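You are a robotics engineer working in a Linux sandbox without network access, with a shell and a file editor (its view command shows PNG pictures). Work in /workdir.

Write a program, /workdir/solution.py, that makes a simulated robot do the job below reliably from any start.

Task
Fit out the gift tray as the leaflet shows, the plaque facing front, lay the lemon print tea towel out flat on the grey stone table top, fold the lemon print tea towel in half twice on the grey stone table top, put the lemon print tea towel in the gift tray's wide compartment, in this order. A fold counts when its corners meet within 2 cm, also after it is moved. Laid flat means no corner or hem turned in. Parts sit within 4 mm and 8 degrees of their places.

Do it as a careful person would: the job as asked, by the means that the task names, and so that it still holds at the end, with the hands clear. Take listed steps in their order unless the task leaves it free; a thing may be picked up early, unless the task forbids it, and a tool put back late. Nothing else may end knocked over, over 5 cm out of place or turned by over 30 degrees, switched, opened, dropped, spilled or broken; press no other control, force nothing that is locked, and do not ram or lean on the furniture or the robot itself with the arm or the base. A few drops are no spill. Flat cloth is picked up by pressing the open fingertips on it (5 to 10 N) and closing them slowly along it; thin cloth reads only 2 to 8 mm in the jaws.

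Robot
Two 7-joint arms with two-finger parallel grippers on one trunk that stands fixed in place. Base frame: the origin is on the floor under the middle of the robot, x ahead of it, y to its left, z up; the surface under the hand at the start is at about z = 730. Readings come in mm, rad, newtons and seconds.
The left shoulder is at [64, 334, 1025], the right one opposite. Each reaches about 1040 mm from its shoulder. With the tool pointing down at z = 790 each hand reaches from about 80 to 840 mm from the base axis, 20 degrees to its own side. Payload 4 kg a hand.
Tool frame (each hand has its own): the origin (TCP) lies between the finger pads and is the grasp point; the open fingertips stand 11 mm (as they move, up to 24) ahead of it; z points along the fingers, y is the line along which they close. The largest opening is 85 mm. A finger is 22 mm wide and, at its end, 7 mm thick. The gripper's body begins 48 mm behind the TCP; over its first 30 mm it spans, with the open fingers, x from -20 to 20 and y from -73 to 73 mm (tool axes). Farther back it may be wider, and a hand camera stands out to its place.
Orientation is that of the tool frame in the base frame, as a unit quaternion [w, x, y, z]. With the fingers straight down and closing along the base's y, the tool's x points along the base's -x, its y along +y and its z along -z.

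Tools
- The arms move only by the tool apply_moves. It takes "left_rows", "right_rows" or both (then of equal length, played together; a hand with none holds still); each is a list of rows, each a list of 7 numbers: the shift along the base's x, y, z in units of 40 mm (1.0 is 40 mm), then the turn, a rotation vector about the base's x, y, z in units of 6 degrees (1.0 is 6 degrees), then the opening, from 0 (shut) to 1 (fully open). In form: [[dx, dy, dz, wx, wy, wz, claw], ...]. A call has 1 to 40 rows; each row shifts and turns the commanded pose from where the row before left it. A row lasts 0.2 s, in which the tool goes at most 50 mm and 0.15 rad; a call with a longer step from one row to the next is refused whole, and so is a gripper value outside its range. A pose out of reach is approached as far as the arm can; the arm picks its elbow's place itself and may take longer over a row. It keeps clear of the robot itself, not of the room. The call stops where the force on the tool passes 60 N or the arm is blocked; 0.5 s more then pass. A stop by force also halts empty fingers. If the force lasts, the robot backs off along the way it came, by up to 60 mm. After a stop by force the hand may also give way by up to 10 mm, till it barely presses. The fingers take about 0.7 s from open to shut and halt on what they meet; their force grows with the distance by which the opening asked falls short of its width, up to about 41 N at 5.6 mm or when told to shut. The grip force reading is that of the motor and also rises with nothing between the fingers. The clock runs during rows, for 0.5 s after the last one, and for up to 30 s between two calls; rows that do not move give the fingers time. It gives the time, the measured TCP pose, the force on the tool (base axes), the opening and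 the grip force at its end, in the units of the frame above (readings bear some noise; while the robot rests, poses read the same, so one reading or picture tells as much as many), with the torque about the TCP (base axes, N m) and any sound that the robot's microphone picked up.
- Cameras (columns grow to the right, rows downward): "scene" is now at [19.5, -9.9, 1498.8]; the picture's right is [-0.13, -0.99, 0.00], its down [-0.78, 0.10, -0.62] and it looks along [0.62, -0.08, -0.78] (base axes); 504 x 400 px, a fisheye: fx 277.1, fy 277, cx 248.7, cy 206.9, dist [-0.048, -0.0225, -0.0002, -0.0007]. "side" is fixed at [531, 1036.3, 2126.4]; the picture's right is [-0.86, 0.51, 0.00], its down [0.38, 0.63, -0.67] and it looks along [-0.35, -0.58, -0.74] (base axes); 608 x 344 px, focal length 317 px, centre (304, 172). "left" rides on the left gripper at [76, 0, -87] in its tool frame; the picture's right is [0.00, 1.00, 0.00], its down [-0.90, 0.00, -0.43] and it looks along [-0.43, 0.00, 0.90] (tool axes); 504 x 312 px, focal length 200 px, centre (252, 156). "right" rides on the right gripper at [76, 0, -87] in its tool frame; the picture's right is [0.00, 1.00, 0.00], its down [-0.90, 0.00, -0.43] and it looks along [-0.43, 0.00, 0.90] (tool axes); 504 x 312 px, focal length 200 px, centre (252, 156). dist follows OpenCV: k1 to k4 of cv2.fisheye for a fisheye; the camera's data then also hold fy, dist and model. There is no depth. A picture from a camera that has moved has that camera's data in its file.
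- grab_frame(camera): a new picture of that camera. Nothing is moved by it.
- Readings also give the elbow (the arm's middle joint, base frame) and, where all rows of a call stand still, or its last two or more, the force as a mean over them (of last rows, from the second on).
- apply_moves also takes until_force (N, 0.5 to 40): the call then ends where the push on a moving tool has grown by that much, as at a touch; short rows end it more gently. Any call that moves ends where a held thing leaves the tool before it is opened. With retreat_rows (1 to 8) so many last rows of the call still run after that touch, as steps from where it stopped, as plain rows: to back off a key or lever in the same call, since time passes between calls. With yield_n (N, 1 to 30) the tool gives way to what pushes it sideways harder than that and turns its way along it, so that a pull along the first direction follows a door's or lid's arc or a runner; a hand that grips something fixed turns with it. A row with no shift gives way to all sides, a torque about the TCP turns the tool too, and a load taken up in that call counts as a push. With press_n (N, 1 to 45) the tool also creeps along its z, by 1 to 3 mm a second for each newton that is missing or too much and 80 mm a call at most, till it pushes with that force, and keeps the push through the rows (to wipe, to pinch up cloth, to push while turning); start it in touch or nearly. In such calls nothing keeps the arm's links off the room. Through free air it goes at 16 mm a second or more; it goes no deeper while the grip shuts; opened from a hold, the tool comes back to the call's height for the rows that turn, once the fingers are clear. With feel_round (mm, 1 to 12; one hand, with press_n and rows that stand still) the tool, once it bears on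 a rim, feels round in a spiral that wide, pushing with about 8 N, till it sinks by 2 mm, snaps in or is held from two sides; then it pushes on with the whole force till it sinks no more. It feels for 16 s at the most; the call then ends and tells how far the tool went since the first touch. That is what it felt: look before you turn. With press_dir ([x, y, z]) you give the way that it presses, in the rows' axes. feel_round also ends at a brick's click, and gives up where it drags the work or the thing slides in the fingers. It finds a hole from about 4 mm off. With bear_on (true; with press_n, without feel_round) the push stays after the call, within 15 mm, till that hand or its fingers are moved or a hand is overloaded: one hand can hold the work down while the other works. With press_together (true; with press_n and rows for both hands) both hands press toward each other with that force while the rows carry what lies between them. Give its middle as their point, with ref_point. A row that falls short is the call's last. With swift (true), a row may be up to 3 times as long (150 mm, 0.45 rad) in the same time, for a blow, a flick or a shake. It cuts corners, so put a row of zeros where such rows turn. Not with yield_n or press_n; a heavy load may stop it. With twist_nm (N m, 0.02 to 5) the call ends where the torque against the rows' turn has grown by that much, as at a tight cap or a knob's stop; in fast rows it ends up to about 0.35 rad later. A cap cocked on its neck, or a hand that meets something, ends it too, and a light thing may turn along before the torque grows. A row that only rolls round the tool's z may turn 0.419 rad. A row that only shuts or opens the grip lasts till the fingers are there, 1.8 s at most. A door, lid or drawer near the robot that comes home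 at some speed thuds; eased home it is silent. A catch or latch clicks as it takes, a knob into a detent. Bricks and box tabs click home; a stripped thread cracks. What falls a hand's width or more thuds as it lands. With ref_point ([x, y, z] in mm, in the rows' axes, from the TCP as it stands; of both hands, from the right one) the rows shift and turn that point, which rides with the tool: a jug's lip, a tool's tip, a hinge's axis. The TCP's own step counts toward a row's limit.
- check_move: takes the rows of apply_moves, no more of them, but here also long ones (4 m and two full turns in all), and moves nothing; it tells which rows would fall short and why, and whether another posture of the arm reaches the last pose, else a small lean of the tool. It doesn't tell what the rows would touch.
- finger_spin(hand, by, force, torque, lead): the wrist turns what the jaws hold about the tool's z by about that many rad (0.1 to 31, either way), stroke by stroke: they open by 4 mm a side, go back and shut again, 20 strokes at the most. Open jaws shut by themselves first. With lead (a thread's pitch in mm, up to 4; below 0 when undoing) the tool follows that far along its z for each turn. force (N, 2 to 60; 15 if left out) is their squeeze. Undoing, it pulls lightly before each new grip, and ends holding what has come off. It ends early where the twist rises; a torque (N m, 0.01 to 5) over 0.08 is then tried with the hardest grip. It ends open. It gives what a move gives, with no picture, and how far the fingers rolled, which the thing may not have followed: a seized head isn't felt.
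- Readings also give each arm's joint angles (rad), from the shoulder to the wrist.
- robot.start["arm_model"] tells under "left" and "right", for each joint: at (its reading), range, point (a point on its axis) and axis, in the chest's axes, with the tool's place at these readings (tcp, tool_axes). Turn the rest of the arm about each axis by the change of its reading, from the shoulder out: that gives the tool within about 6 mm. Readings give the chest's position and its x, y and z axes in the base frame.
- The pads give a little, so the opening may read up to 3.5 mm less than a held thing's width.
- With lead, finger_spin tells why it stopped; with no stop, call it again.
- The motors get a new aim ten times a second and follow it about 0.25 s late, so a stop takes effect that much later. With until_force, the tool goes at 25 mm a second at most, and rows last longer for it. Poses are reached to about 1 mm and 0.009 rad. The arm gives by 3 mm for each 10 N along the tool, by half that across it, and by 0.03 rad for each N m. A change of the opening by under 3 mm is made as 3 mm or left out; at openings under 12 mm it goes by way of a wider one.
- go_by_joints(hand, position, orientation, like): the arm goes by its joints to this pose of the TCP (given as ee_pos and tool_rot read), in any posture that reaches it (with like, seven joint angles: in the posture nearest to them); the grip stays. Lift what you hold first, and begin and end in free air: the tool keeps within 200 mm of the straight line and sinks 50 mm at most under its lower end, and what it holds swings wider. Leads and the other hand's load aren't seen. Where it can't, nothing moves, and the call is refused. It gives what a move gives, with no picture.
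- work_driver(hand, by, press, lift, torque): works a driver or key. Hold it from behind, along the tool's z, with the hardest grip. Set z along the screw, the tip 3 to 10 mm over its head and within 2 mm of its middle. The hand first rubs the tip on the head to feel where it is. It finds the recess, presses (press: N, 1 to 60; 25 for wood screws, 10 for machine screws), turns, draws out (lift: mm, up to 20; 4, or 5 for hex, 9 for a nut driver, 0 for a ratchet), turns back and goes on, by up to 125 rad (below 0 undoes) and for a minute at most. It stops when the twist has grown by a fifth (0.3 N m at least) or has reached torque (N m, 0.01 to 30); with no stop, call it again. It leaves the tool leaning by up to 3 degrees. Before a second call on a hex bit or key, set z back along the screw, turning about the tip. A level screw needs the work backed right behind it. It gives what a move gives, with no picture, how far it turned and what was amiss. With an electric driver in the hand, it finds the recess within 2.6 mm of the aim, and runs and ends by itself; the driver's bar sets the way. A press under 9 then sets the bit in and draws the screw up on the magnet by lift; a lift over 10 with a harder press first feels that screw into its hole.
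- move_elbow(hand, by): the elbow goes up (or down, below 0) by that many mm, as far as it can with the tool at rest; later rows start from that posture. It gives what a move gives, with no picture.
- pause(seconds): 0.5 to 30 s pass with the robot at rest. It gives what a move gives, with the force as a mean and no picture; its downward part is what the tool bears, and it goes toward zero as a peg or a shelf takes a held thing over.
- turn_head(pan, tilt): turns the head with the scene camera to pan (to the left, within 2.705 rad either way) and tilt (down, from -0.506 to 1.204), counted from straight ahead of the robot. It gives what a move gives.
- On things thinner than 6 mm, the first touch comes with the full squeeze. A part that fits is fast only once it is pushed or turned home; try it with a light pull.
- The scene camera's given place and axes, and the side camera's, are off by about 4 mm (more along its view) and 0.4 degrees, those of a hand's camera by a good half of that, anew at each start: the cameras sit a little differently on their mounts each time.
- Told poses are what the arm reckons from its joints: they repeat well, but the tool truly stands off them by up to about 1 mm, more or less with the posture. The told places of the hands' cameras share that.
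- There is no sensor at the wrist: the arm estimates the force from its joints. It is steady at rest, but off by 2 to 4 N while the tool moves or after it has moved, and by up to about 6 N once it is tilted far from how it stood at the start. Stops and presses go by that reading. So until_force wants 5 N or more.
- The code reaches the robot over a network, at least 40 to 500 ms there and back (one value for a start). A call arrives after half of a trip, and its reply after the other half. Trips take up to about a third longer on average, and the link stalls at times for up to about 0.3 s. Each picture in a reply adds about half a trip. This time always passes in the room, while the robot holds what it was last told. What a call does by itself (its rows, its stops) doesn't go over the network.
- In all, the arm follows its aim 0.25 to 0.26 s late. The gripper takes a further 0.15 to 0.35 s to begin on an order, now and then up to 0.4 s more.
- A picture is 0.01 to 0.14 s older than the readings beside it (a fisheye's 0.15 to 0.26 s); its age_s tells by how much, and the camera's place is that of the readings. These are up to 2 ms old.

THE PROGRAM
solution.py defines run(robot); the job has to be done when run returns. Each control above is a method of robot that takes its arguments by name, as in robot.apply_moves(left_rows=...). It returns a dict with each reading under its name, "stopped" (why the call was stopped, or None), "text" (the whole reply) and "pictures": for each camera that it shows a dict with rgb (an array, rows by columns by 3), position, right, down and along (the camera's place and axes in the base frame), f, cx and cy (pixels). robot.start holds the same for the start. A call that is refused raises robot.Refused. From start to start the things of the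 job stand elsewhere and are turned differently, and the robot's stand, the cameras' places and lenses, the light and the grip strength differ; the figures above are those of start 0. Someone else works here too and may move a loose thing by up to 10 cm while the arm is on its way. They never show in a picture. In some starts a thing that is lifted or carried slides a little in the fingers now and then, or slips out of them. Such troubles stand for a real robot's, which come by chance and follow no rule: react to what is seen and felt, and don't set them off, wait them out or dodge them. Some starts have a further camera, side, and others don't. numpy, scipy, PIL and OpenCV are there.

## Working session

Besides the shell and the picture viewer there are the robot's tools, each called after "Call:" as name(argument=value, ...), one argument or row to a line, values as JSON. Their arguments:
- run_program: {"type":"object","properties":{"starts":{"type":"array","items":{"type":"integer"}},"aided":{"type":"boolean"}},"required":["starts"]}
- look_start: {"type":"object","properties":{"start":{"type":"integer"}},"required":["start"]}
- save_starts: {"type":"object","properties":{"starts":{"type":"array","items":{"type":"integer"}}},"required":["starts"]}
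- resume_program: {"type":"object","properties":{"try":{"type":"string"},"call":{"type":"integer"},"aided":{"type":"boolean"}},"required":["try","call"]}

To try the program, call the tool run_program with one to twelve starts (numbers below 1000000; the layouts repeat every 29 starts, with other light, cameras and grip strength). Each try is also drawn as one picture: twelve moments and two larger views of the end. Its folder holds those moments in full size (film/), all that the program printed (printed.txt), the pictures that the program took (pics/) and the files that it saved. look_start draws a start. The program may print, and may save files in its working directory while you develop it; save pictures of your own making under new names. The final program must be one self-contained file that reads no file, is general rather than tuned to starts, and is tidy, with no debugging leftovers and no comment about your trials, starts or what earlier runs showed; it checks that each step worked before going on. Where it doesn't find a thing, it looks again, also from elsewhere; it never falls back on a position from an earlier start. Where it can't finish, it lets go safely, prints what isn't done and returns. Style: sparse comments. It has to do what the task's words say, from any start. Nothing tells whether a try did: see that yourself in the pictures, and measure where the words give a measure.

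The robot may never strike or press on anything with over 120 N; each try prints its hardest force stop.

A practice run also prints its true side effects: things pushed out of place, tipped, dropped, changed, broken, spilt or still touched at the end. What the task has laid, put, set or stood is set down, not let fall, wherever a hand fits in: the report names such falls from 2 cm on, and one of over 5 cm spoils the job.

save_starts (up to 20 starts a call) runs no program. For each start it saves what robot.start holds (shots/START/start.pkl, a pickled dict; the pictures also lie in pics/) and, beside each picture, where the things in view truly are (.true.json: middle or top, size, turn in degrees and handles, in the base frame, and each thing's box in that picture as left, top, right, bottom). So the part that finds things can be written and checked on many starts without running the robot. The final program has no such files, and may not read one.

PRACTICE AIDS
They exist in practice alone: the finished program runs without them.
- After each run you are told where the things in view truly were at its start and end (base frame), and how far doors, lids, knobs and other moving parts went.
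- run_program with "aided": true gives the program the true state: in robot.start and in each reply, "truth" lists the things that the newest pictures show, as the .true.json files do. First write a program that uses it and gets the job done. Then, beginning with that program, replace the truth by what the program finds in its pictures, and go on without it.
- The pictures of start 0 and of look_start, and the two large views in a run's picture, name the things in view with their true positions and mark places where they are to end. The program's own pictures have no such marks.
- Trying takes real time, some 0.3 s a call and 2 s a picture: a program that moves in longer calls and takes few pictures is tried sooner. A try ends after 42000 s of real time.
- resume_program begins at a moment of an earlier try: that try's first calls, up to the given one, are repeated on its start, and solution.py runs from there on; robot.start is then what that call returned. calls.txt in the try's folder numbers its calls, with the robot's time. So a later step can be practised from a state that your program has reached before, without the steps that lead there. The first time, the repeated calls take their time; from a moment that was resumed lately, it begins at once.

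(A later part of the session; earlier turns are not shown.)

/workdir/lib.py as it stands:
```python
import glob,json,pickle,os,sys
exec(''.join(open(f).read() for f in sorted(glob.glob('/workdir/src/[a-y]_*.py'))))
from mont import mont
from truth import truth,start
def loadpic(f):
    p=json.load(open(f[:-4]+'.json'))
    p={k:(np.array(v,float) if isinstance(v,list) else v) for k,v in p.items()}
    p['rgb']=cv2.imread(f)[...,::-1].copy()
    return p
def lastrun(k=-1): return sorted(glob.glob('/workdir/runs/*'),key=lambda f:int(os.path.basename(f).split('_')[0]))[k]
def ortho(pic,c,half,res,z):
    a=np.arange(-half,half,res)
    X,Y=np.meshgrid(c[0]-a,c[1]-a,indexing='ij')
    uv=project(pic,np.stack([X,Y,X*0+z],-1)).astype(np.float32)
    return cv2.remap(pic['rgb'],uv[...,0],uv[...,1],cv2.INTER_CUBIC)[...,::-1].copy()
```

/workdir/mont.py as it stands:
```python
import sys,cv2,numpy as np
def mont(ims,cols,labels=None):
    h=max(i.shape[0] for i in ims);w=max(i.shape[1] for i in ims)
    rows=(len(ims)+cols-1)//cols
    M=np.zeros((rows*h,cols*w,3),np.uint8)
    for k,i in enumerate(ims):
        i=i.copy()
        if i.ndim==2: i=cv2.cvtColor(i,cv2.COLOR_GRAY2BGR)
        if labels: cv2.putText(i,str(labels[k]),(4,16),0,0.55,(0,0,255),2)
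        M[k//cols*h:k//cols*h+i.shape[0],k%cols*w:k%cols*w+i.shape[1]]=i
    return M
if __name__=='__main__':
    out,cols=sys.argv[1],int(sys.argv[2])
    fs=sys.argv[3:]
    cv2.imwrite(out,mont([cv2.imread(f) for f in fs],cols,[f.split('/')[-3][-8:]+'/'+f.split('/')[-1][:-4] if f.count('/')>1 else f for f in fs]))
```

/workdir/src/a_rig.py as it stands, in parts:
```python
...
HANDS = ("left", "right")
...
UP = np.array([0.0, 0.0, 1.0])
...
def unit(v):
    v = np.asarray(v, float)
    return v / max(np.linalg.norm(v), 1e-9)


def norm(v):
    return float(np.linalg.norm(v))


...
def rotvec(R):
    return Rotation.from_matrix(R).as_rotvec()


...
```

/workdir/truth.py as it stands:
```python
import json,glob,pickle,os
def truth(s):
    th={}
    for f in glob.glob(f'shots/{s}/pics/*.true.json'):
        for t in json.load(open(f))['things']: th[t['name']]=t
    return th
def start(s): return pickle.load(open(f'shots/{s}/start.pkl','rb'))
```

Call:
run_program(
  starts=[1,0,6,8,11,13,14,20],
  aided=true,
)

```text
start 1: the program ran to its end; ended at 11 s after 4 calls; force stops 0; side effects: none; picture: runs/006_start1/film.png
truly, at the start (base frame, mm): wooden gift tray middle [509.0, -490.0, 748.0], turned 166.0 degrees; tray divider middle [460.0, 176.0, 761.0], turned -71.0 degrees; blue gift cup middle [479.0, 233.0, 764.0], turned 126.0 degrees; yellow gift cup middle [493.0, 328.0, 764.0], turned -86.0 degrees; green gift cup middle [313.0, 215.0, 764.0], turned -147.0 degrees; citrus candle middle [374.0, 284.0, 764.0], turned -24.0 degrees; gift plaque middle [546.0, 300.0, 768.0], turned -71.0 degrees; lemon print tea towel middle [486.0, -84.0, 749.0], its own corners [[571.0, -56.0, 731.0], [427.0, 23.0, 731.0], [437.0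, -220.0, 731.0], [622.0, -195.0, 732.0]], 34% lying open; grey stone table top top [637.0, -68.0, 730.0], turned 93.0 degrees; gift tray's wide compartment top [554.0, -501.0, 736.0], turned 166.0 degrees; cup board middle [440.0, 233.0, 740.0], turned -71.0 degrees; gift tray leaflet middle [826.0, -336.0, 863.0], turned -80.0 degrees
truly, at the end (base frame, mm): wooden gift tray middle [509.0, -490.0, 748.0], turned 166.0 degrees; tray divider middle [460.0, 176.0, 761.0], turned -71.0 degrees; blue gift cup middle [479.0, 233.0, 764.0], turned 126.0 degrees; yellow gift cup middle [493.0, 328.0, 764.0], turned -86.0 degrees; green gift cup middle [313.0, 215.0, 764.0], turned -147.0 degrees; citrus candle middle [374.0, 284.0, 764.0], turned -24.0 degrees; gift plaque middle [546.0, 300.0, 768.0], turned -71.0 degrees; lemon print tea towel middle [486.0, -84.0, 749.0], its own corners [[571.0, -56.0, 731.0], [427.0, 23.0, 731.0], [437.0, -220.0, 731.0], [622.0, -195.0, 732.0]], 34% lying open; grey stone table top top [637.0, -68.0, 730.0], turned 93.0 degrees; gift tray's wide compartment top [554.0, -501.0, 736.0], turned 166.0 degrees; cup board middle [440.0, 233.0, 740.0], turned -71.0 degrees; gift tray leaflet middle [826.0, -336.0, 863.0], turned -80.0 degrees
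  ! 2 ['stopped in row 2 (right hand): the arm was blocked (upper arm on something outside); the commanded pose is now the measured one']
wall [ 431.1 -627.2 1018.2] [ 428.20712584 -669.752055      0.        ] [-1.9 -0.1  1.9]

start 0: the program ran to its end; ended at 56 s after 20 calls; force stops 0; side effects: none; picture: runs/006_start0/film.png
truly, at the start (base frame, mm): wooden gift tray middle [465.0, -780.0, 748.0], turned 173.0 degrees; tray divider middle [443.0, -98.0, 761.0], turned -68.0 degrees; blue gift cup middle [286.0, -14.0, 764.0], turned 73.0 degrees; yellow gift cup middle [380.0, 7.0, 764.0], turned 30.0 degrees; green gift cup middle [416.0, 103.0, 749.0], turned -119.0 degrees; citrus candle middle [472.0, 3.0, 764.0], turned 39.0 degrees; gift plaque middle [522.0, 30.0, 768.0], turned -68.0 degrees; lemon print tea towel middle [443.0, -405.0, 748.0], its own corners [[508.0, -369.0, 731.0], [385.0, -299.0, 731.0], [418.0, -551.0, 731.0], [574.0, -447.0, 731.0]], 32% lying open; grey stone table top top [635.0, -362.0, 730.0], turned 91.0 degrees; gift tray's wide compartment top [511.0, -786.0, 736.0], turned 173.0 degrees; cup board middle [420.0, -42.0, 740.0], turned -68.0 degrees
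truly, at the end (base frame, mm): wooden gift tray middle [465.0, -780.0, 748.0], turned 173.0 degrees; tray divider middle [443.0, -98.0, 761.0], turned -68.0 degrees; blue gift cup middle [286.0, -14.0, 764.0], turned 73.0 degrees; yellow gift cup middle [380.0, 7.0, 764.0], turned 30.0 degrees; green gift cup middle [416.0, 103.0, 749.0], turned -119.0 degrees; citrus candle middle [472.0, 3.0, 764.0], turned 39.0 degrees; gift plaque middle [522.0, 30.0, 768.0], turned -68.0 degrees; lemon print tea towel middle [457.0, -358.0, 739.0], its own corners [[646.0, -204.0, 731.0], [415.0, -286.0, 731.0], [325.0, -499.0, 731.0], [553.0, -258.0, 743.0]], 36% lying open; grey stone table top top [635.0, -362.0, 730.0], turned 91.0 degrees; gift tray's wide compartment top [511.0, -786.0, 736.0], turned 173.0 degrees; cup board middle [420.0, -42.0, 740.0], turned -68.0 degrees
pinched c=4 t=16 r=59 [[507, -368, 731], [380, -300, 731], [415, -553, 743], [577, -449, 731]] 0.33 85.2 3.2
hang c=5 t=20 r=87 [[755, -166, 809], [721, -282, 967], [768, -247, 1268], [716, -178, 937]] 0.1 85.2 3.2
laid c=10 t=32 r=141 [[634, -214, 731], [411, -294, 731], [317, -509, 731], [546, -267, 744]] 0.35 85.2 50.4
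pinched 0 True c=13 t=40 r=167 [[632, -215, 731], [415, -286, 731], [330, -503, 731], [568, -254, 745]] 0.34 85.2 0.0
hang c=15 t=44 r=178 [[648, -203, 731], [415, -285, 731], [330, -503, 731], [562, -253, 744]] 0.35 85.2 0.0
laid c=20 t=56 r=203 [[646, -204, 731], [415, -286, 731], [325, -499, 731], [553, -258, 743]] 0.36 85.2 50.4

start 6: the program ran to its end; ended at 50 s after 20 calls; force stops 0; side effects: none; picture: runs/006_start6/film.png
truly, at the start (base frame, mm): wooden gift tray middle [484.0, -496.0, 748.0], turned -77.0 degrees; tray divider middle [415.0, 179.0, 761.0], turned -91.0 degrees; blue gift cup middle [308.0, 246.0, 764.0], turned -123.0 degrees; yellow gift cup middle [436.0, 292.0, 764.0], turned -12.0 degrees; green gift cup middle [348.0, 322.0, 764.0], turned 38.0 degrees; citrus candle middle [486.0, 221.0, 764.0], turned 81.0 degrees; gift plaque middle [539.0, 264.0, 768.0], turned -91.0 degrees; lemon print tea towel middle [403.0, -143.0, 747.0], its own corners [[495.0, -118.0, 731.0], [357.0, -33.0, 731.0], [356.0, -269.0, 731.0], [539.0, -195.0, 731.0]], 30% lying open; grey stone table top top [631.0, -101.0, 730.0], turned 91.0 degrees; gift tray's wide compartment top [474.0, -451.0, 736.0], turned -77.0 degrees; cup board middle [417.0, 239.0, 740.0], turned -91.0 degrees
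truly, at the end (base frame, mm): wooden gift tray middle [484.0, -496.0, 748.0], turned -77.0 degrees; tray divider middle [415.0, 179.0, 761.0], turned -91.0 degrees; blue gift cup middle [308.0, 246.0, 764.0], turned -123.0 degrees; yellow gift cup middle [436.0, 292.0, 764.0], turned -12.0 degrees; green gift cup middle [348.0, 322.0, 764.0], turned 38.0 degrees; citrus candle middle [486.0, 221.0, 764.0], turned 81.0 degrees; gift plaque middle [539.0, 264.0, 768.0], turned -91.0 degrees; lemon print tea towel middle [478.0, -139.0, 737.0], its own corners [[688.0, -44.0, 733.0], [435.0, -27.0, 731.0], [283.0, -265.0, 731.0], [582.0, -167.0, 731.0]], 48% lying open; grey stone table top top [631.0, -101.0, 730.0], turned 91.0 degrees; gift tray's wide compartment top [474.0, -451.0, 736.0], turned -77.0 degrees; cup board middle [417.0, 239.0, 740.0], turned -91.0 degrees
pinched c=4 t=12 r=34 [[495, -117, 731], [358, -33, 731], [347, -248, 731], [540, -197, 731]] 0.29 85.3 3.6
hang c=5 t=17 r=64 [[827, 36, 867], [717, 75, 1031], [757, 16, 1246], [849, -26, 987]] 0.12 85.3 3.1
laid c=10 t=27 r=112 [[678, -58, 733], [423, -39, 731], [289, -250, 731], [547, -165, 731]] 0.41 85.3 49.9
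pinched 0 True c=13 t=35 r=136 [[665, -61, 731], [428, -34, 731], [288, -252, 731], [551, -161, 731]] 0.42 85.3 0.8
  ! 15 ['stopped in row 7 (right hand): the held thing left the tool; the commanded pose is now the measured one']
hang c=15 t=38 r=146 [[689, -38, 732], [435, -26, 731], [289, -253, 731], [585, -166, 731]] 0.47 85.3 0.0
laid c=20 t=49 r=165 [[688, -44, 733], [435, -27, 731], [283, -265, 731], [582, -167, 731]] 0.48 85.3 50.4

start 8: the program ran to its end; ended at 62 s after 20 calls; force stops 0; side effects: none; picture: runs/006_start8/film.png
truly, at the start (base frame, mm): wooden gift tray middle [508.0, -489.0, 748.0], turned -85.0 degrees; tray divider middle [437.0, 225.0, 761.0], turned -87.0 degrees; blue gift cup middle [381.0, 287.0, 764.0], turned -87.0 degrees; yellow gift cup middle [433.0, 340.0, 764.0], turned -87.0 degrees; green gift cup middle [362.0, 355.0, 764.0], turned -169.0 degrees; citrus candle middle [491.0, 320.0, 764.0], turned -92.0 degrees; gift plaque middle [554.0, 319.0, 768.0], turned -87.0 degrees; lemon print tea towel middle [445.0, -79.0, 749.0], its own corners [[531.0, -48.0, 731.0], [384.0, 27.0, 731.0], [411.0, -221.0, 731.0], [568.0, -87.0, 736.0]], 30% lying open; grey stone table top top [663.0, -63.0, 730.0], turned 92.0 degrees; gift tray's wide compartment top [504.0, -444.0, 736.0], turned -85.0 degrees; cup board middle [433.0, 285.0, 740.0], turned -87.0 degrees
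truly, at the end (base frame, mm): wooden gift tray middle [508.0, -489.0, 748.0], turned -85.0 degrees; tray divider middle [437.0, 225.0, 761.0], turned -87.0 degrees; blue gift cup middle [381.0, 287.0, 764.0], turned -87.0 degrees; yellow gift cup middle [433.0, 340.0, 764.0], turned -87.0 degrees; green gift cup middle [362.0, 355.0, 764.0], turned -169.0 degrees; citrus candle middle [491.0, 320.0, 764.0], turned -92.0 degrees; gift plaque middle [554.0, 319.0, 768.0], turned -87.0 degrees; lemon print tea towel middle [469.0, -103.0, 739.0], its own corners [[341.0, -165.0, 746.0], [571.0, 38.0, 746.0], [657.0, 52.0, 731.0], [458.0, -84.0, 750.0]], 36% lying open; grey stone table top top [663.0, -63.0, 730.0], turned 92.0 degrees; gift tray's wide compartment top [504.0, -444.0, 736.0], turned -85.0 degrees; cup board middle [433.0, 285.0, 740.0], turned -87.0 degrees
pinched c=4 t=17 r=72 [[531, -44, 731], [379, 24, 731], [396, -195, 730], [578, -100, 731]] 0.3 85.1 6.1
hang c=5 t=22 r=102 [[866, 122, 855], [777, 64, 1015], [774, 61, 1250], [853, 46, 967]] 0.09 85.1 4.8
laid c=10 t=32 r=152 [[652, 98, 740], [488, -104, 731], [342, -206, 731], [603, -71, 750]] 0.38 85.1 49.9
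pinched 0 False c=13 t=45 r=187 [[650, 92, 735], [488, -104, 731], [342, -206, 731], [607, -71, 755]] 0.37 85.1 2.9
hang c=15 t=50 r=208 [[773, 66, 1258], [670, 54, 842], [740, 63, 743], [827, 93, 1004]] 0.08 85.1 2.9
laid c=20 t=62 r=259 [[341, -165, 746], [571, 38, 746], [657, 52, 731], [458, -84, 750]] 0.36 85.1 49.6

start 11: the program ran to its end; ended at 51 s after 20 calls; force stops 0; side effects: none; picture: runs/006_start11/film.png
truly, at the start (base frame, mm): wooden gift tray middle [388.0, -876.0, 748.0], turned -94.0 degrees; tray divider middle [441.0, -171.0, 761.0], turned -84.0 degrees; blue gift cup middle [416.0, -123.0, 764.0], turned 23.0 degrees; yellow gift cup middle [263.0, -44.0, 756.0], turned -165.0 degrees; green gift cup middle [367.0, -42.0, 764.0], turned -115.0 degrees; citrus candle middle [306.0, -117.0, 764.0], turned 162.0 degrees; gift plaque middle [554.0, -71.0, 768.0], turned -84.0 degrees; lemon print tea towel middle [332.0, -526.0, 748.0], its own corners [[411.0, -506.0, 731.0], [301.0, -406.0, 731.0], [295.0, -654.0, 731.0], [440.0, -551.0, 731.0]], 28% lying open; grey stone table top top [582.0, -498.0, 730.0], turned 85.0 degrees; gift tray's wide compartment top [391.0, -830.0, 736.0], turned -94.0 degrees; cup board middle [435.0, -111.0, 740.0], turned -84.0 degrees
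truly, at the end (base frame, mm): wooden gift tray middle [388.0, -876.0, 748.0], turned -94.0 degrees; tray divider middle [441.0, -171.0, 761.0], turned -84.0 degrees; blue gift cup middle [416.0, -123.0, 764.0], turned 23.0 degrees; yellow gift cup middle [263.0, -44.0, 756.0], turned -165.0 degrees; green gift cup middle [367.0, -42.0, 764.0], turned -115.0 degrees; citrus candle middle [306.0, -117.0, 764.0], turned 162.0 degrees; gift plaque middle [554.0, -71.0, 768.0], turned -84.0 degrees; lemon print tea towel middle [439.0, -470.0, 740.0], its own corners [[210.0, -597.0, 747.0], [593.0, -400.0, 734.0], [609.0, -392.0, 734.0], [481.0, -482.0, 749.0]], 33% lying open; grey stone table top top [582.0, -498.0, 730.0], turned 85.0 degrees; gift tray's wide compartment top [391.0, -830.0, 736.0], turned -94.0 degrees; cup board middle [435.0, -111.0, 740.0], turned -84.0 degrees
pinched c=4 t=12 r=33 [[411, -506, 731], [298, -406, 731], [288, -656, 731], [440, -551, 732]] 0.27 85.3 4.8
hang c=5 t=16 r=55 [[724, -335, 823], [649, -433, 974], [727, -396, 1258], [734, -318, 949]] 0.1 85.3 4.8
laid c=10 t=27 r=99 [[549, -319, 731], [338, -425, 731], [269, -596, 741], [515, -461, 737]] 0.35 85.3 50.4
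pinched 0 False c=13 t=35 r=122 [[548, -320, 747], [338, -424, 731], [270, -595, 741], [515, -456, 746]] 0.34 85.3 2.3
hang c=15 t=39 r=139 [[705, -400, 1267], [702, -456, 820], [692, -398, 731], [679, -460, 959]] 0.09 85.3 2.3
laid c=20 t=50 r=177 [[210, -597, 747], [593, -400, 734], [609, -392, 734], [481, -482, 749]] 0.33 85.3 50.0

start 13: the program ran to its end; ended at 50 s after 20 calls; force stops 0; side effects: none; picture: runs/006_start13/film.png
truly, at the start (base frame, mm): wooden gift tray middle [502.0, -428.0, 748.0], turned -92.0 degrees; tray divider middle [396.0, 250.0, 761.0], turned -75.0 degrees; blue gift cup middle [295.0, 284.0, 764.0], turned 10.0 degrees; yellow gift cup middle [371.0, 389.0, 764.0], turned -102.0 degrees; green gift cup middle [296.0, 357.0, 764.0], turned -63.0 degrees; citrus candle middle [424.0, 314.0, 764.0], turned -107.0 degrees; gift plaque middle [491.0, 367.0, 768.0], turned -75.0 degrees; lemon print tea towel middle [461.0, -44.0, 749.0], its own corners [[548.0, -1.0, 731.0], [401.0, 64.0, 731.0], [432.0, -179.0, 731.0], [614.0, -73.0, 731.0]], 32% lying open; grey stone table top top [632.0, -22.0, 730.0], turned 95.0 degrees; gift tray's wide compartment top [504.0, -382.0, 736.0], turned -92.0 degrees; cup board middle [380.0, 308.0, 740.0], turned -75.0 degrees; gift tray leaflet middle [890.0, -357.0, 863.0], turned -90.0 degrees
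truly, at the end (base frame, mm): wooden gift tray middle [502.0, -428.0, 748.0], turned -92.0 degrees; tray divider middle [396.0, 250.0, 761.0], turned -75.0 degrees; blue gift cup middle [295.0, 284.0, 764.0], turned 10.0 degrees; yellow gift cup middle [371.0, 389.0, 764.0], turned -102.0 degrees; green gift cup middle [296.0, 357.0, 764.0], turned -63.0 degrees; citrus candle middle [424.0, 314.0, 764.0], turned -107.0 degrees; gift plaque middle [491.0, 367.0, 768.0], turned -75.0 degrees; lemon print tea towel middle [431.0, -44.0, 740.0], its own corners [[608.0, 113.0, 731.0], [429.0, -28.0, 731.0], [304.0, -146.0, 740.0], [544.0, 27.0, 732.0]], 39% lying open; grey stone table top top [632.0, -22.0, 730.0], turned 95.0 degrees; gift tray's wide compartment top [504.0, -382.0, 736.0], turned -92.0 degrees; cup board middle [380.0, 308.0, 740.0], turned -75.0 degrees
pinched c=4 t=12 r=36 [[548, 0, 731], [393, 60, 731], [422, -155, 731], [614, -73, 731]] 0.31 85.2 12.0
hang c=5 t=16 r=58 [[744, 153, 838], [743, 83, 988], [739, 111, 1254], [666, 163, 977]] 0.09 85.2 4.8
laid c=10 t=27 r=103 [[598, 122, 731], [428, -29, 731], [313, -154, 737], [534, 36, 732]] 0.35 85.2 50.4
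pinched 0 True c=13 t=35 r=129 [[582, 104, 730], [429, -26, 731], [317, -149, 738], [541, 46, 732]] 0.35 85.2 1.2
  ! 15 ['stopped in row 9 (right hand): the held thing left the tool; the commanded pose is now the measured one']
hang c=15 t=38 r=150 [[620, 114, 731], [434, -20, 731], [323, -142, 739], [562, 39, 732]] 0.36 85.2 0.0
laid c=20 t=50 r=176 [[608, 113, 731], [429, -28, 731], [304, -146, 740], [544, 27, 732]] 0.39 85.2 49.9

start 14: the program ran to its end; ended at 54 s after 20 calls; force stops 0; side effects: none; picture: runs/006_start14/film.png
truly, at the start (base frame, mm): wooden gift tray middle [392.0, -631.0, 748.0], turned -84.0 degrees; tray divider middle [407.0, 76.0, 761.0], turned -90.0 degrees; blue gift cup middle [317.0, 131.0, 764.0], turned 87.0 degrees; yellow gift cup middle [409.0, 191.0, 764.0], turned -90.0 degrees; green gift cup middle [321.0, 202.0, 764.0], turned -133.0 degrees; citrus candle middle [491.0, 168.0, 764.0], turned -178.0 degrees; gift plaque middle [528.0, 164.0, 768.0], turned -90.0 degrees; lemon print tea towel middle [369.0, -204.0, 746.0], its own corners [[459.0, -195.0, 731.0], [339.0, -86.0, 731.0], [324.0, -335.0, 731.0], [481.0, -212.0, 741.0]], 30% lying open; grey stone table top top [603.0, -227.0, 730.0], turned 90.0 degrees; gift tray's wide compartment top [387.0, -585.0, 736.0], turned -84.0 degrees; cup board middle [406.0, 136.0, 740.0], turned -90.0 degrees; gift tray leaflet middle [832.0, -499.0, 863.0], turned -82.0 degrees
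truly, at the end (base frame, mm): wooden gift tray middle [392.0, -631.0, 748.0], turned -84.0 degrees; tray divider middle [407.0, 76.0, 761.0], turned -90.0 degrees; blue gift cup middle [317.0, 131.0, 764.0], turned 87.0 degrees; yellow gift cup middle [409.0, 191.0, 764.0], turned -90.0 degrees; green gift cup middle [321.0, 202.0, 764.0], turned -133.0 degrees; citrus candle middle [491.0, 168.0, 764.0], turned -178.0 degrees; gift plaque middle [528.0, 164.0, 768.0], turned -90.0 degrees; lemon print tea towel middle [424.0, -237.0, 742.0], its own corners [[495.0, -158.0, 731.0], [454.0, -229.0, 731.0], [273.0, -360.0, 731.0], [561.0, -246.0, 734.0]], 29% lying open; grey stone table top top [603.0, -227.0, 730.0], turned 90.0 degrees; gift tray's wide compartment top [387.0, -585.0, 736.0], turned -84.0 degrees; cup board middle [406.0, 136.0, 740.0], turned -90.0 degrees
  ! 3 ['right hand out of reach, approached as far as the arm can: row 1 (row 1: joint 4 at its end (1 is at the shoulder); short by 18.0 mm and 0.0 rad)']
pinched c=4 t=19 r=46 [[459, -195, 731], [335, -84, 735], [305, -347, 731], [481, -214, 740]] 0.29 85.2 2.4
hang c=5 t=23 r=69 [[690, -87, 846], [737, -129, 975], [736, -130, 1202], [822, -73, 972]] 0.1 85.2 2.4
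  ! 6 ['right hand out of reach, approached as far as the arm can: row 21 (row 21: joint 4 at its end (1 is at the shoulder); short by 5.0 mm and 0.0 rad)']
laid c=10 t=33 r=113 [[503, -154, 731], [458, -224, 731], [278, -358, 731], [573, -236, 734]] 0.3 85.2 49.7
pinched 3 False c=13 t=39 r=131 [[503, -154, 731], [458, -224, 731], [278, -358, 731], [573, -237, 732]] 0.3 85.2 0.0
hang c=15 t=43 r=142 [[503, -154, 731], [458, -224, 731], [278, -358, 731], [573, -237, 734]] 0.3 85.2 0.0
  ! 16 ['right hand out of reach, approached as far as the arm can: row 22 (row 22: joint 4 at its end (1 is at the shoulder); short by 29.0 mm and 0.052 rad)']
laid c=20 t=53 r=169 [[495, -158, 731], [454, -229, 731], [273, -360, 731], [561, -246, 734]] 0.29 85.2 50.9

start 20: the program ran to its end; ended at 53 s after 20 calls; force stops 0; side effects: none; picture: runs/006_start20/film.png
truly, at the start (base frame, mm): wooden gift tray middle [378.0, -712.0, 748.0], turned -88.0 degrees; tray divider middle [456.0, -32.0, 761.0], turned -74.0 degrees; blue gift cup middle [388.0, 15.0, 764.0], turned -74.0 degrees; yellow gift cup middle [383.0, 84.0, 764.0], turned 66.0 degrees; green gift cup middle [317.0, -9.0, 764.0], turned 95.0 degrees; citrus candle middle [499.0, 118.0, 764.0], turned -174.0 degrees; gift plaque middle [548.0, 87.0, 768.0], turned -74.0 degrees; lemon print tea towel middle [346.0, -298.0, 746.0], its own corners [[427.0, -288.0, 731.0], [316.0, -179.0, 731.0], [286.0, -429.0, 731.0], [464.0, -319.0, 735.0]], 32% lying open; grey stone table top top [597.0, -312.0, 730.0], turned 88.0 degrees; gift tray's wide compartment top [376.0, -666.0, 736.0], turned -88.0 degrees; cup board middle [439.0, 25.0, 740.0], turned -74.0 degrees
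truly, at the end (base frame, mm): wooden gift tray middle [378.0, -712.0, 748.0], turned -88.0 degrees; tray divider middle [456.0, -32.0, 761.0], turned -74.0 degrees; blue gift cup middle [388.0, 15.0, 764.0], turned -74.0 degrees; yellow gift cup middle [383.0, 84.0, 764.0], turned 66.0 degrees; green gift cup middle [317.0, -9.0, 764.0], turned 95.0 degrees; citrus candle middle [499.0, 118.0, 764.0], turned -174.0 degrees; gift plaque middle [548.0, 87.0, 768.0], turned -74.0 degrees; lemon print tea towel middle [346.0, -298.0, 746.0], its own corners [[427.0, -288.0, 731.0], [316.0, -179.0, 731.0], [286.0, -429.0, 731.0], [465.0, -313.0, 735.0]], 32% lying open; grey stone table top top [597.0, -312.0, 730.0], turned 88.0 degrees; gift tray's wide compartment top [376.0, -666.0, 736.0], turned -88.0 degrees; cup board middle [439.0, 25.0, 740.0], turned -74.0 degrees
  ! 2 ['right hand out of reach, approached as far as the arm can: row 8 (row 8: joint 4 at its end (1 is at the shoulder); short by 11.0 mm and 0.0 rad)']
  ! 3 ['right hand out of reach, approached as far as the arm can: row 1 (row 1: joint 4 at its end (1 is at the shoulder); short by 10.0 mm and 0.0 rad)']
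pinched c=4 t=16 r=24 [[427, -288, 731], [316, -179, 731], [286, -429, 731], [464, -319, 735]] 0.32 85.0 0.0
hang c=5 t=20 r=30 [[427, -288, 731], [316, -179, 731], [286, -429, 731], [464, -319, 735]] 0.32 85.0 0.0
  ! 6 ['right hand out of reach, approached as far as the arm can: row 22 (row 22: joint 4 at its end (1 is at the shoulder); short by 28.0 mm and 0.07 rad)']
laid c=10 t=31 r=53 [[427, -288, 731], [316, -179, 731], [286, -429, 731], [464, -319, 735]] 0.32 85.0 49.7
pinched 3 False c=13 t=37 r=68 [[427, -288, 731], [316, -179, 731], [286, -429, 731], [465, -311, 730]] 0.32 85.0 0.0
hang c=15 t=42 r=77 [[427, -288, 731], [316, -179, 731], [286, -429, 731], [465, -313, 735]] 0.32 85.0 0.0
  ! 16 ['right hand out of reach, approached as far as the arm can: row 22 (row 22: joint 4 at its end (1 is at the shoulder); short by 28.0 mm and 0.07 rad)']
laid c=20 t=53 r=100 [[427, -288, 731], [316, -179, 731], [286, -429, 731], [465, -313, 735]] 0.32 85.0 50.4
```

```bash
cd /workdir; python3 mont.py v/a.png 6 $(for d in $(ls -d runs/006* | grep -v 'start1$'); do ls $d/pics/*.png | grep -v /000_; done); python3 -c "
import cv2;i=cv2.imread('v/a.png');cv2.imwrite('v/a.png',cv2.resize(i,None,fx=.66,fy=.66,interpolation=cv2.INTER_AREA))"
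```

```text
(no output)
```

View /workdir/v/a.png

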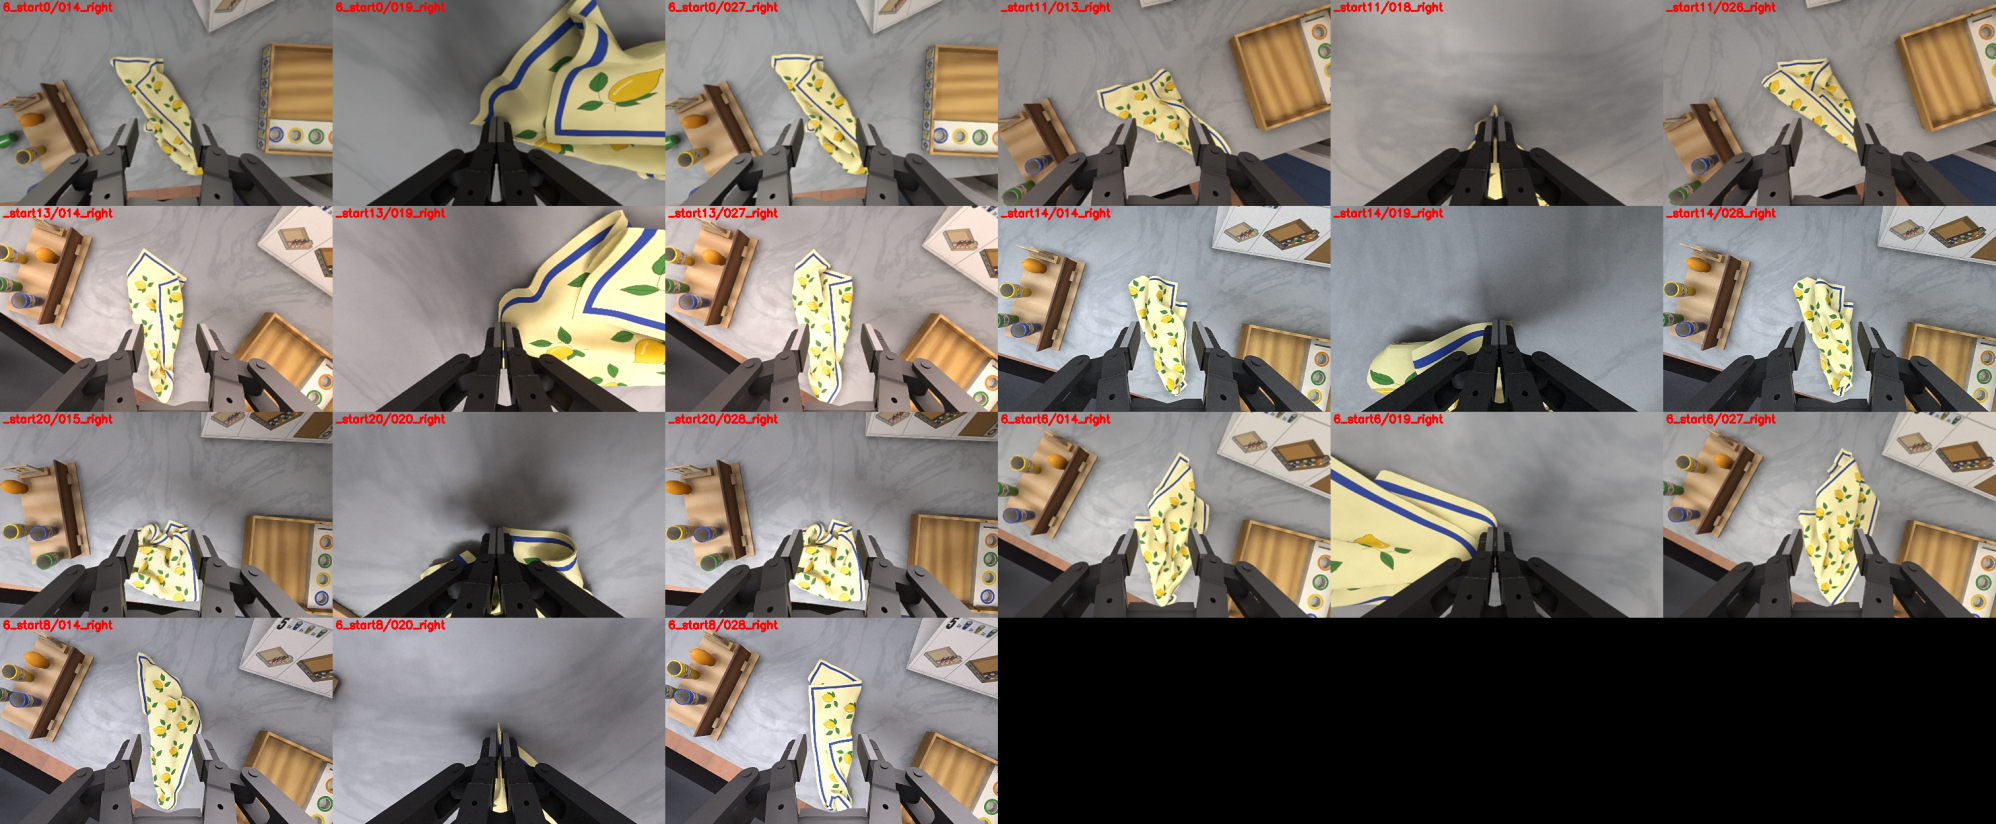

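```bash
cd /workdir; cat > iktest.py <<'E'
from lib import *
class Arm:
    def __init__(s,model,chest):
        s.q0=np.array(model['at']);s.pt=np.array(model['point'])+chest;s.ax=np.array(model['axis']);s.ax/=np.linalg.norm(s.ax,axis=1)[:,None]
        s.tcp=np.array(model['tcp'])+chest;s.R0=np.array(model['tool_axes']).T;s.rng=np.array(model['range'])
    def fk(s,q):
        R=np.eye(3);t=np.zeros(3);P=[];A=[]
        for i in range(7):
            P.append(R@s.pt[i]+t);A.append(R@s.ax[i])
            Ri=cv2.Rodrigues(s.ax[i]*(q[i]-s.q0[i]))[0]
            t=R@(s.pt[i]-Ri@s.pt[i])+t;R=R@Ri
        return R@s.tcp+t,R@s.R0,np.array(P),np.array(A)
    def step(s,q,p,R):
        for _ in range(3):
            x,Rx,P,A=s.fk(q)
            J=np.vstack([np.cross(A,x-P).T/1000,A.T]);e=np.r_[(p-x)/1000,rotvec(R@Rx.T)]
            q=q+J.T@np.linalg.solve(J@J.T+1e-5*np.eye(6),e)
        return q
def swivel(P):
    a=unit(P[5]-P[1]);u=unit(UP-a*a[2]);e=P[3]-P[1]
    return np.degrees(np.arctan2(e@np.cross(a,u),e@u))
if __name__=='__main__':
  for s in (1,8,0):
    d=f'runs/006_start{s}';L=pickle.load(open(d+'/log.pkl','rb'));st=start(s)
    arm=Arm(st['arm_model']['right'],np.array(st['chest position']));q=np.array(st['right_joint angles'])
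    print('start',s,q,round(swivel(arm.fk(q)[2])))
    for name,a,r,_ in L:
        if 'right_rows' not in a: continue
        p,R,_,_=arm.fk(q);qq=q.copy()
        for row in a['right_rows']:
            for k in range(2):
                p=p+np.array(row[:3])*20;R=Rotation.from_rotvec(np.radians(row[3:6])*3).as_matrix()@R;qq=arm.step(qq,p,R)
        q=np.array(r['right_joint angles']);x,_,P,_=arm.fk(q)
        if len(a['right_rows'])>3 or s==1: print(len(a['right_rows']),q.round(2),'sw %.0f pred %.0f'%(swivel(P),swivel(arm.fk(qq)[2])),'err %.1f'%norm(x-r['right_ee_pos']),P[3].round(),P[5].round())
E
python3 iktest.py; python3 - <<'E'
from truth import *
from iktest import *
for s in range(0,29,3):
    st=start(s)
    for h in HANDS:
        arm=Arm(st['arm_model'][h],np.array(st['chest position']));q=np.array(st[h+'_joint angles']);print(s,h,q,round(swivel(arm.fk(q)[2])),end=' | ')
    print()
E
```

```text
start 1 [-0.379  0.616 -1.103  1.477  0.553  1.386  2.389] 38
11 [-1.08  0.42 -0.74  1.59  0.3   1.24  1.91] sw 20 pred 20 err 0.7 [ 134. -482. 1410.] [ 422. -561. 1310.]
5 [-1.09  0.48 -0.67  1.44  0.32  1.3   2.04] sw 20 pred 28 err 0.9 [ 142. -502. 1400.] [ 425. -617. 1327.]
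6 [-0.76  0.23 -0.78  1.83  0.21  1.14  1.55] sw 12 pred 12 err 0.6 [ 121. -398. 1436.] [ 407. -371. 1309.]
start 8 [-0.323  0.52  -0.855  1.578  0.408  1.232  2.538] 26
22 [ 0.11  0.39 -0.16  1.6   0.06  1.16 -0.05] sw 5 pred 5 err 0.6 [ 218. -318. 1415.] [ 493. -229. 1290.]
7 [ 0.32  0.63 -0.11  2.19  0.21  0.33 -0.2 ] sw 5 pred 5 err 0.5 [ 296. -257. 1366.] [ 378. -193. 1069.]
18 [ 0.43  0.62 -0.21  0.69  0.18  0.94 -0.07] sw 10 pred 11 err 1.3 [ 284. -234. 1368.] [ 537.  -67. 1452.]
22 [ 0.4   0.6  -0.11  2.32  0.25  0.24 -0.24] sw 5 pred 4 err 0.5 [ 279. -243. 1373.] [ 330. -187. 1068.]
6 [ 0.28  0.23 -0.28  1.8   0.12  0.68 -0.1 ] sw 5 pred 5 err 0.5 [ 152. -309. 1435.] [ 384. -148. 1297.]
9 [ 0.54  1.24 -0.25  0.65  0.24  1.24  0.13] sw 15 pred 16 err 1.0 [ 404. -129. 1162.] [ 629.   69. 1068.]
15 [ 0.41  0.61 -0.22  0.74  0.17  0.91 -0.06] sw 10 pred 11 err 1.1 [ 281. -239. 1371.] [ 536.  -71. 1446.]
22 [ 0.4   0.6  -0.11  2.33  0.26  0.23 -0.24] sw 5 pred 5 err 0.7 [ 278. -242. 1374.] [ 327. -186. 1068.]
6 [ 0.27  0.23 -0.29  1.82  0.11  0.67 -0.08] sw 5 pred 5 err 0.2 [ 152. -311. 1435.] [ 383. -150. 1293.]
start 0 [-0.054  0.218  0.548  1.522 -0.115  1.435 -2.534] -9
21 [-0.33  0.21  0.19  1.51 -0.04  1.43  0.04] sw -3 pred -3 err 0.3 [ 142. -364. 1436.] [ 415. -512. 1391.]
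8 [-0.47  0.65  0.12  2.1  -0.19  0.4   0.19] sw -3 pred -3 err 0.3 [ 286. -451. 1359.] [ 381. -528. 1069.]
17 [ 0.11  0.39 -0.02  0.95  0.01  1.09 -0.  ] sw 1 pred 1 err 1.0 [ 218. -318. 1415.] [ 520. -273. 1489.]
22 [-0.52  0.57  0.05  2.4  -0.18  0.17  0.18] sw -1 pred -1 err 0.4 [ 255. -449. 1378.] [ 297. -479. 1068.]
6 [-0.12 -0.01 -0.04  2.07 -0.    0.64  0.01] sw -0 pred -0 err 0.3 [  56. -335. 1446.] [ 333. -351. 1297.]
9 [ 0.24  0.91  0.13  1.42 -0.15  0.82 -0.94] sw -5 pred -0 err 0.5 [ 385. -255. 1282.] [ 613. -233. 1066.]
16 [ 0.08  0.37 -0.08  0.98  0.04  1.05 -0.02] sw 3 pred 3 err 0.1 [ 213. -324. 1417.] [ 516. -275. 1485.]
22 [-0.53  0.58  0.04  2.41 -0.12  0.15  0.12] sw -0 pred -0 err 0.6 [ 255. -451. 1378.] [ 296. -477. 1067.]
6 [-0.16 -0.   -0.09  2.08  0.02  0.63 -0.02] sw -0 pred -0 err 0.9 [  56. -335. 1446.] [ 332. -348. 1294.]
0 left [ 0.855  0.382  0.052  1.396 -0.019  1.365  2.34 ] 1 | 0 right [-0.054  0.218  0.548  1.522 -0.115  1.435 -2.534] -9 | 
3 left [ 0.206  0.642 -0.494  1.255  0.298  1.316  2.45 ] -19 | 3 right [-0.552  0.681 -1.215  1.401  0.634  1.484  2.506] 44 | 
6 left [-0.133  0.492 -0.707  1.372  0.318  1.391  2.569] -22 | 6 right [-0.089  0.321 -0.728  1.477  0.213  1.424  2.498] 16 | 
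9 left [-0.262  0.461 -0.792  1.436  0.328  1.379  2.601] -23 | 9 right [-0.332  0.571 -1.038  1.405  0.489  1.436  2.442] 34 | 
12 left [ 0.784  0.328  0.019  1.489 -0.007  1.325  2.379] 0 | 12 right [ 0.456  0.501  1.134  1.354 -0.449  1.56  -2.512] -34 | 
15 left [ 0.492  0.398 -0.424  1.529  0.173  1.25   2.203] -11 | 15 right [ 0.572  0.419  1.129  1.709 -0.394  1.269 -2.498] -27 | 
18 left [ 0.105  0.346 -0.559  1.396  0.182  1.452  2.485] -14 | 18 right [-0.464  0.532 -1.117  1.443  0.476  1.459  2.496] 35 | 
21 left [-0.159  0.529 -0.712  1.503  0.354  1.243  2.541] -23 | 21 right [-0.262  0.501 -0.803  1.513  0.37   1.281  2.557] 24 | 
24 left [ 0.532  0.408 -0.415  1.426  0.166  1.344  2.187] -12 | 24 right [-0.199  0.487  0.536  1.4   -0.25   1.323 -2.398] -16 | 
27 left [-0.401  0.487 -0.922  1.555  0.398  1.299  2.569] -27 | 27 right [-0.456  0.679 -1.073  1.496  0.604  1.328  2.47 ] 39 | 
```

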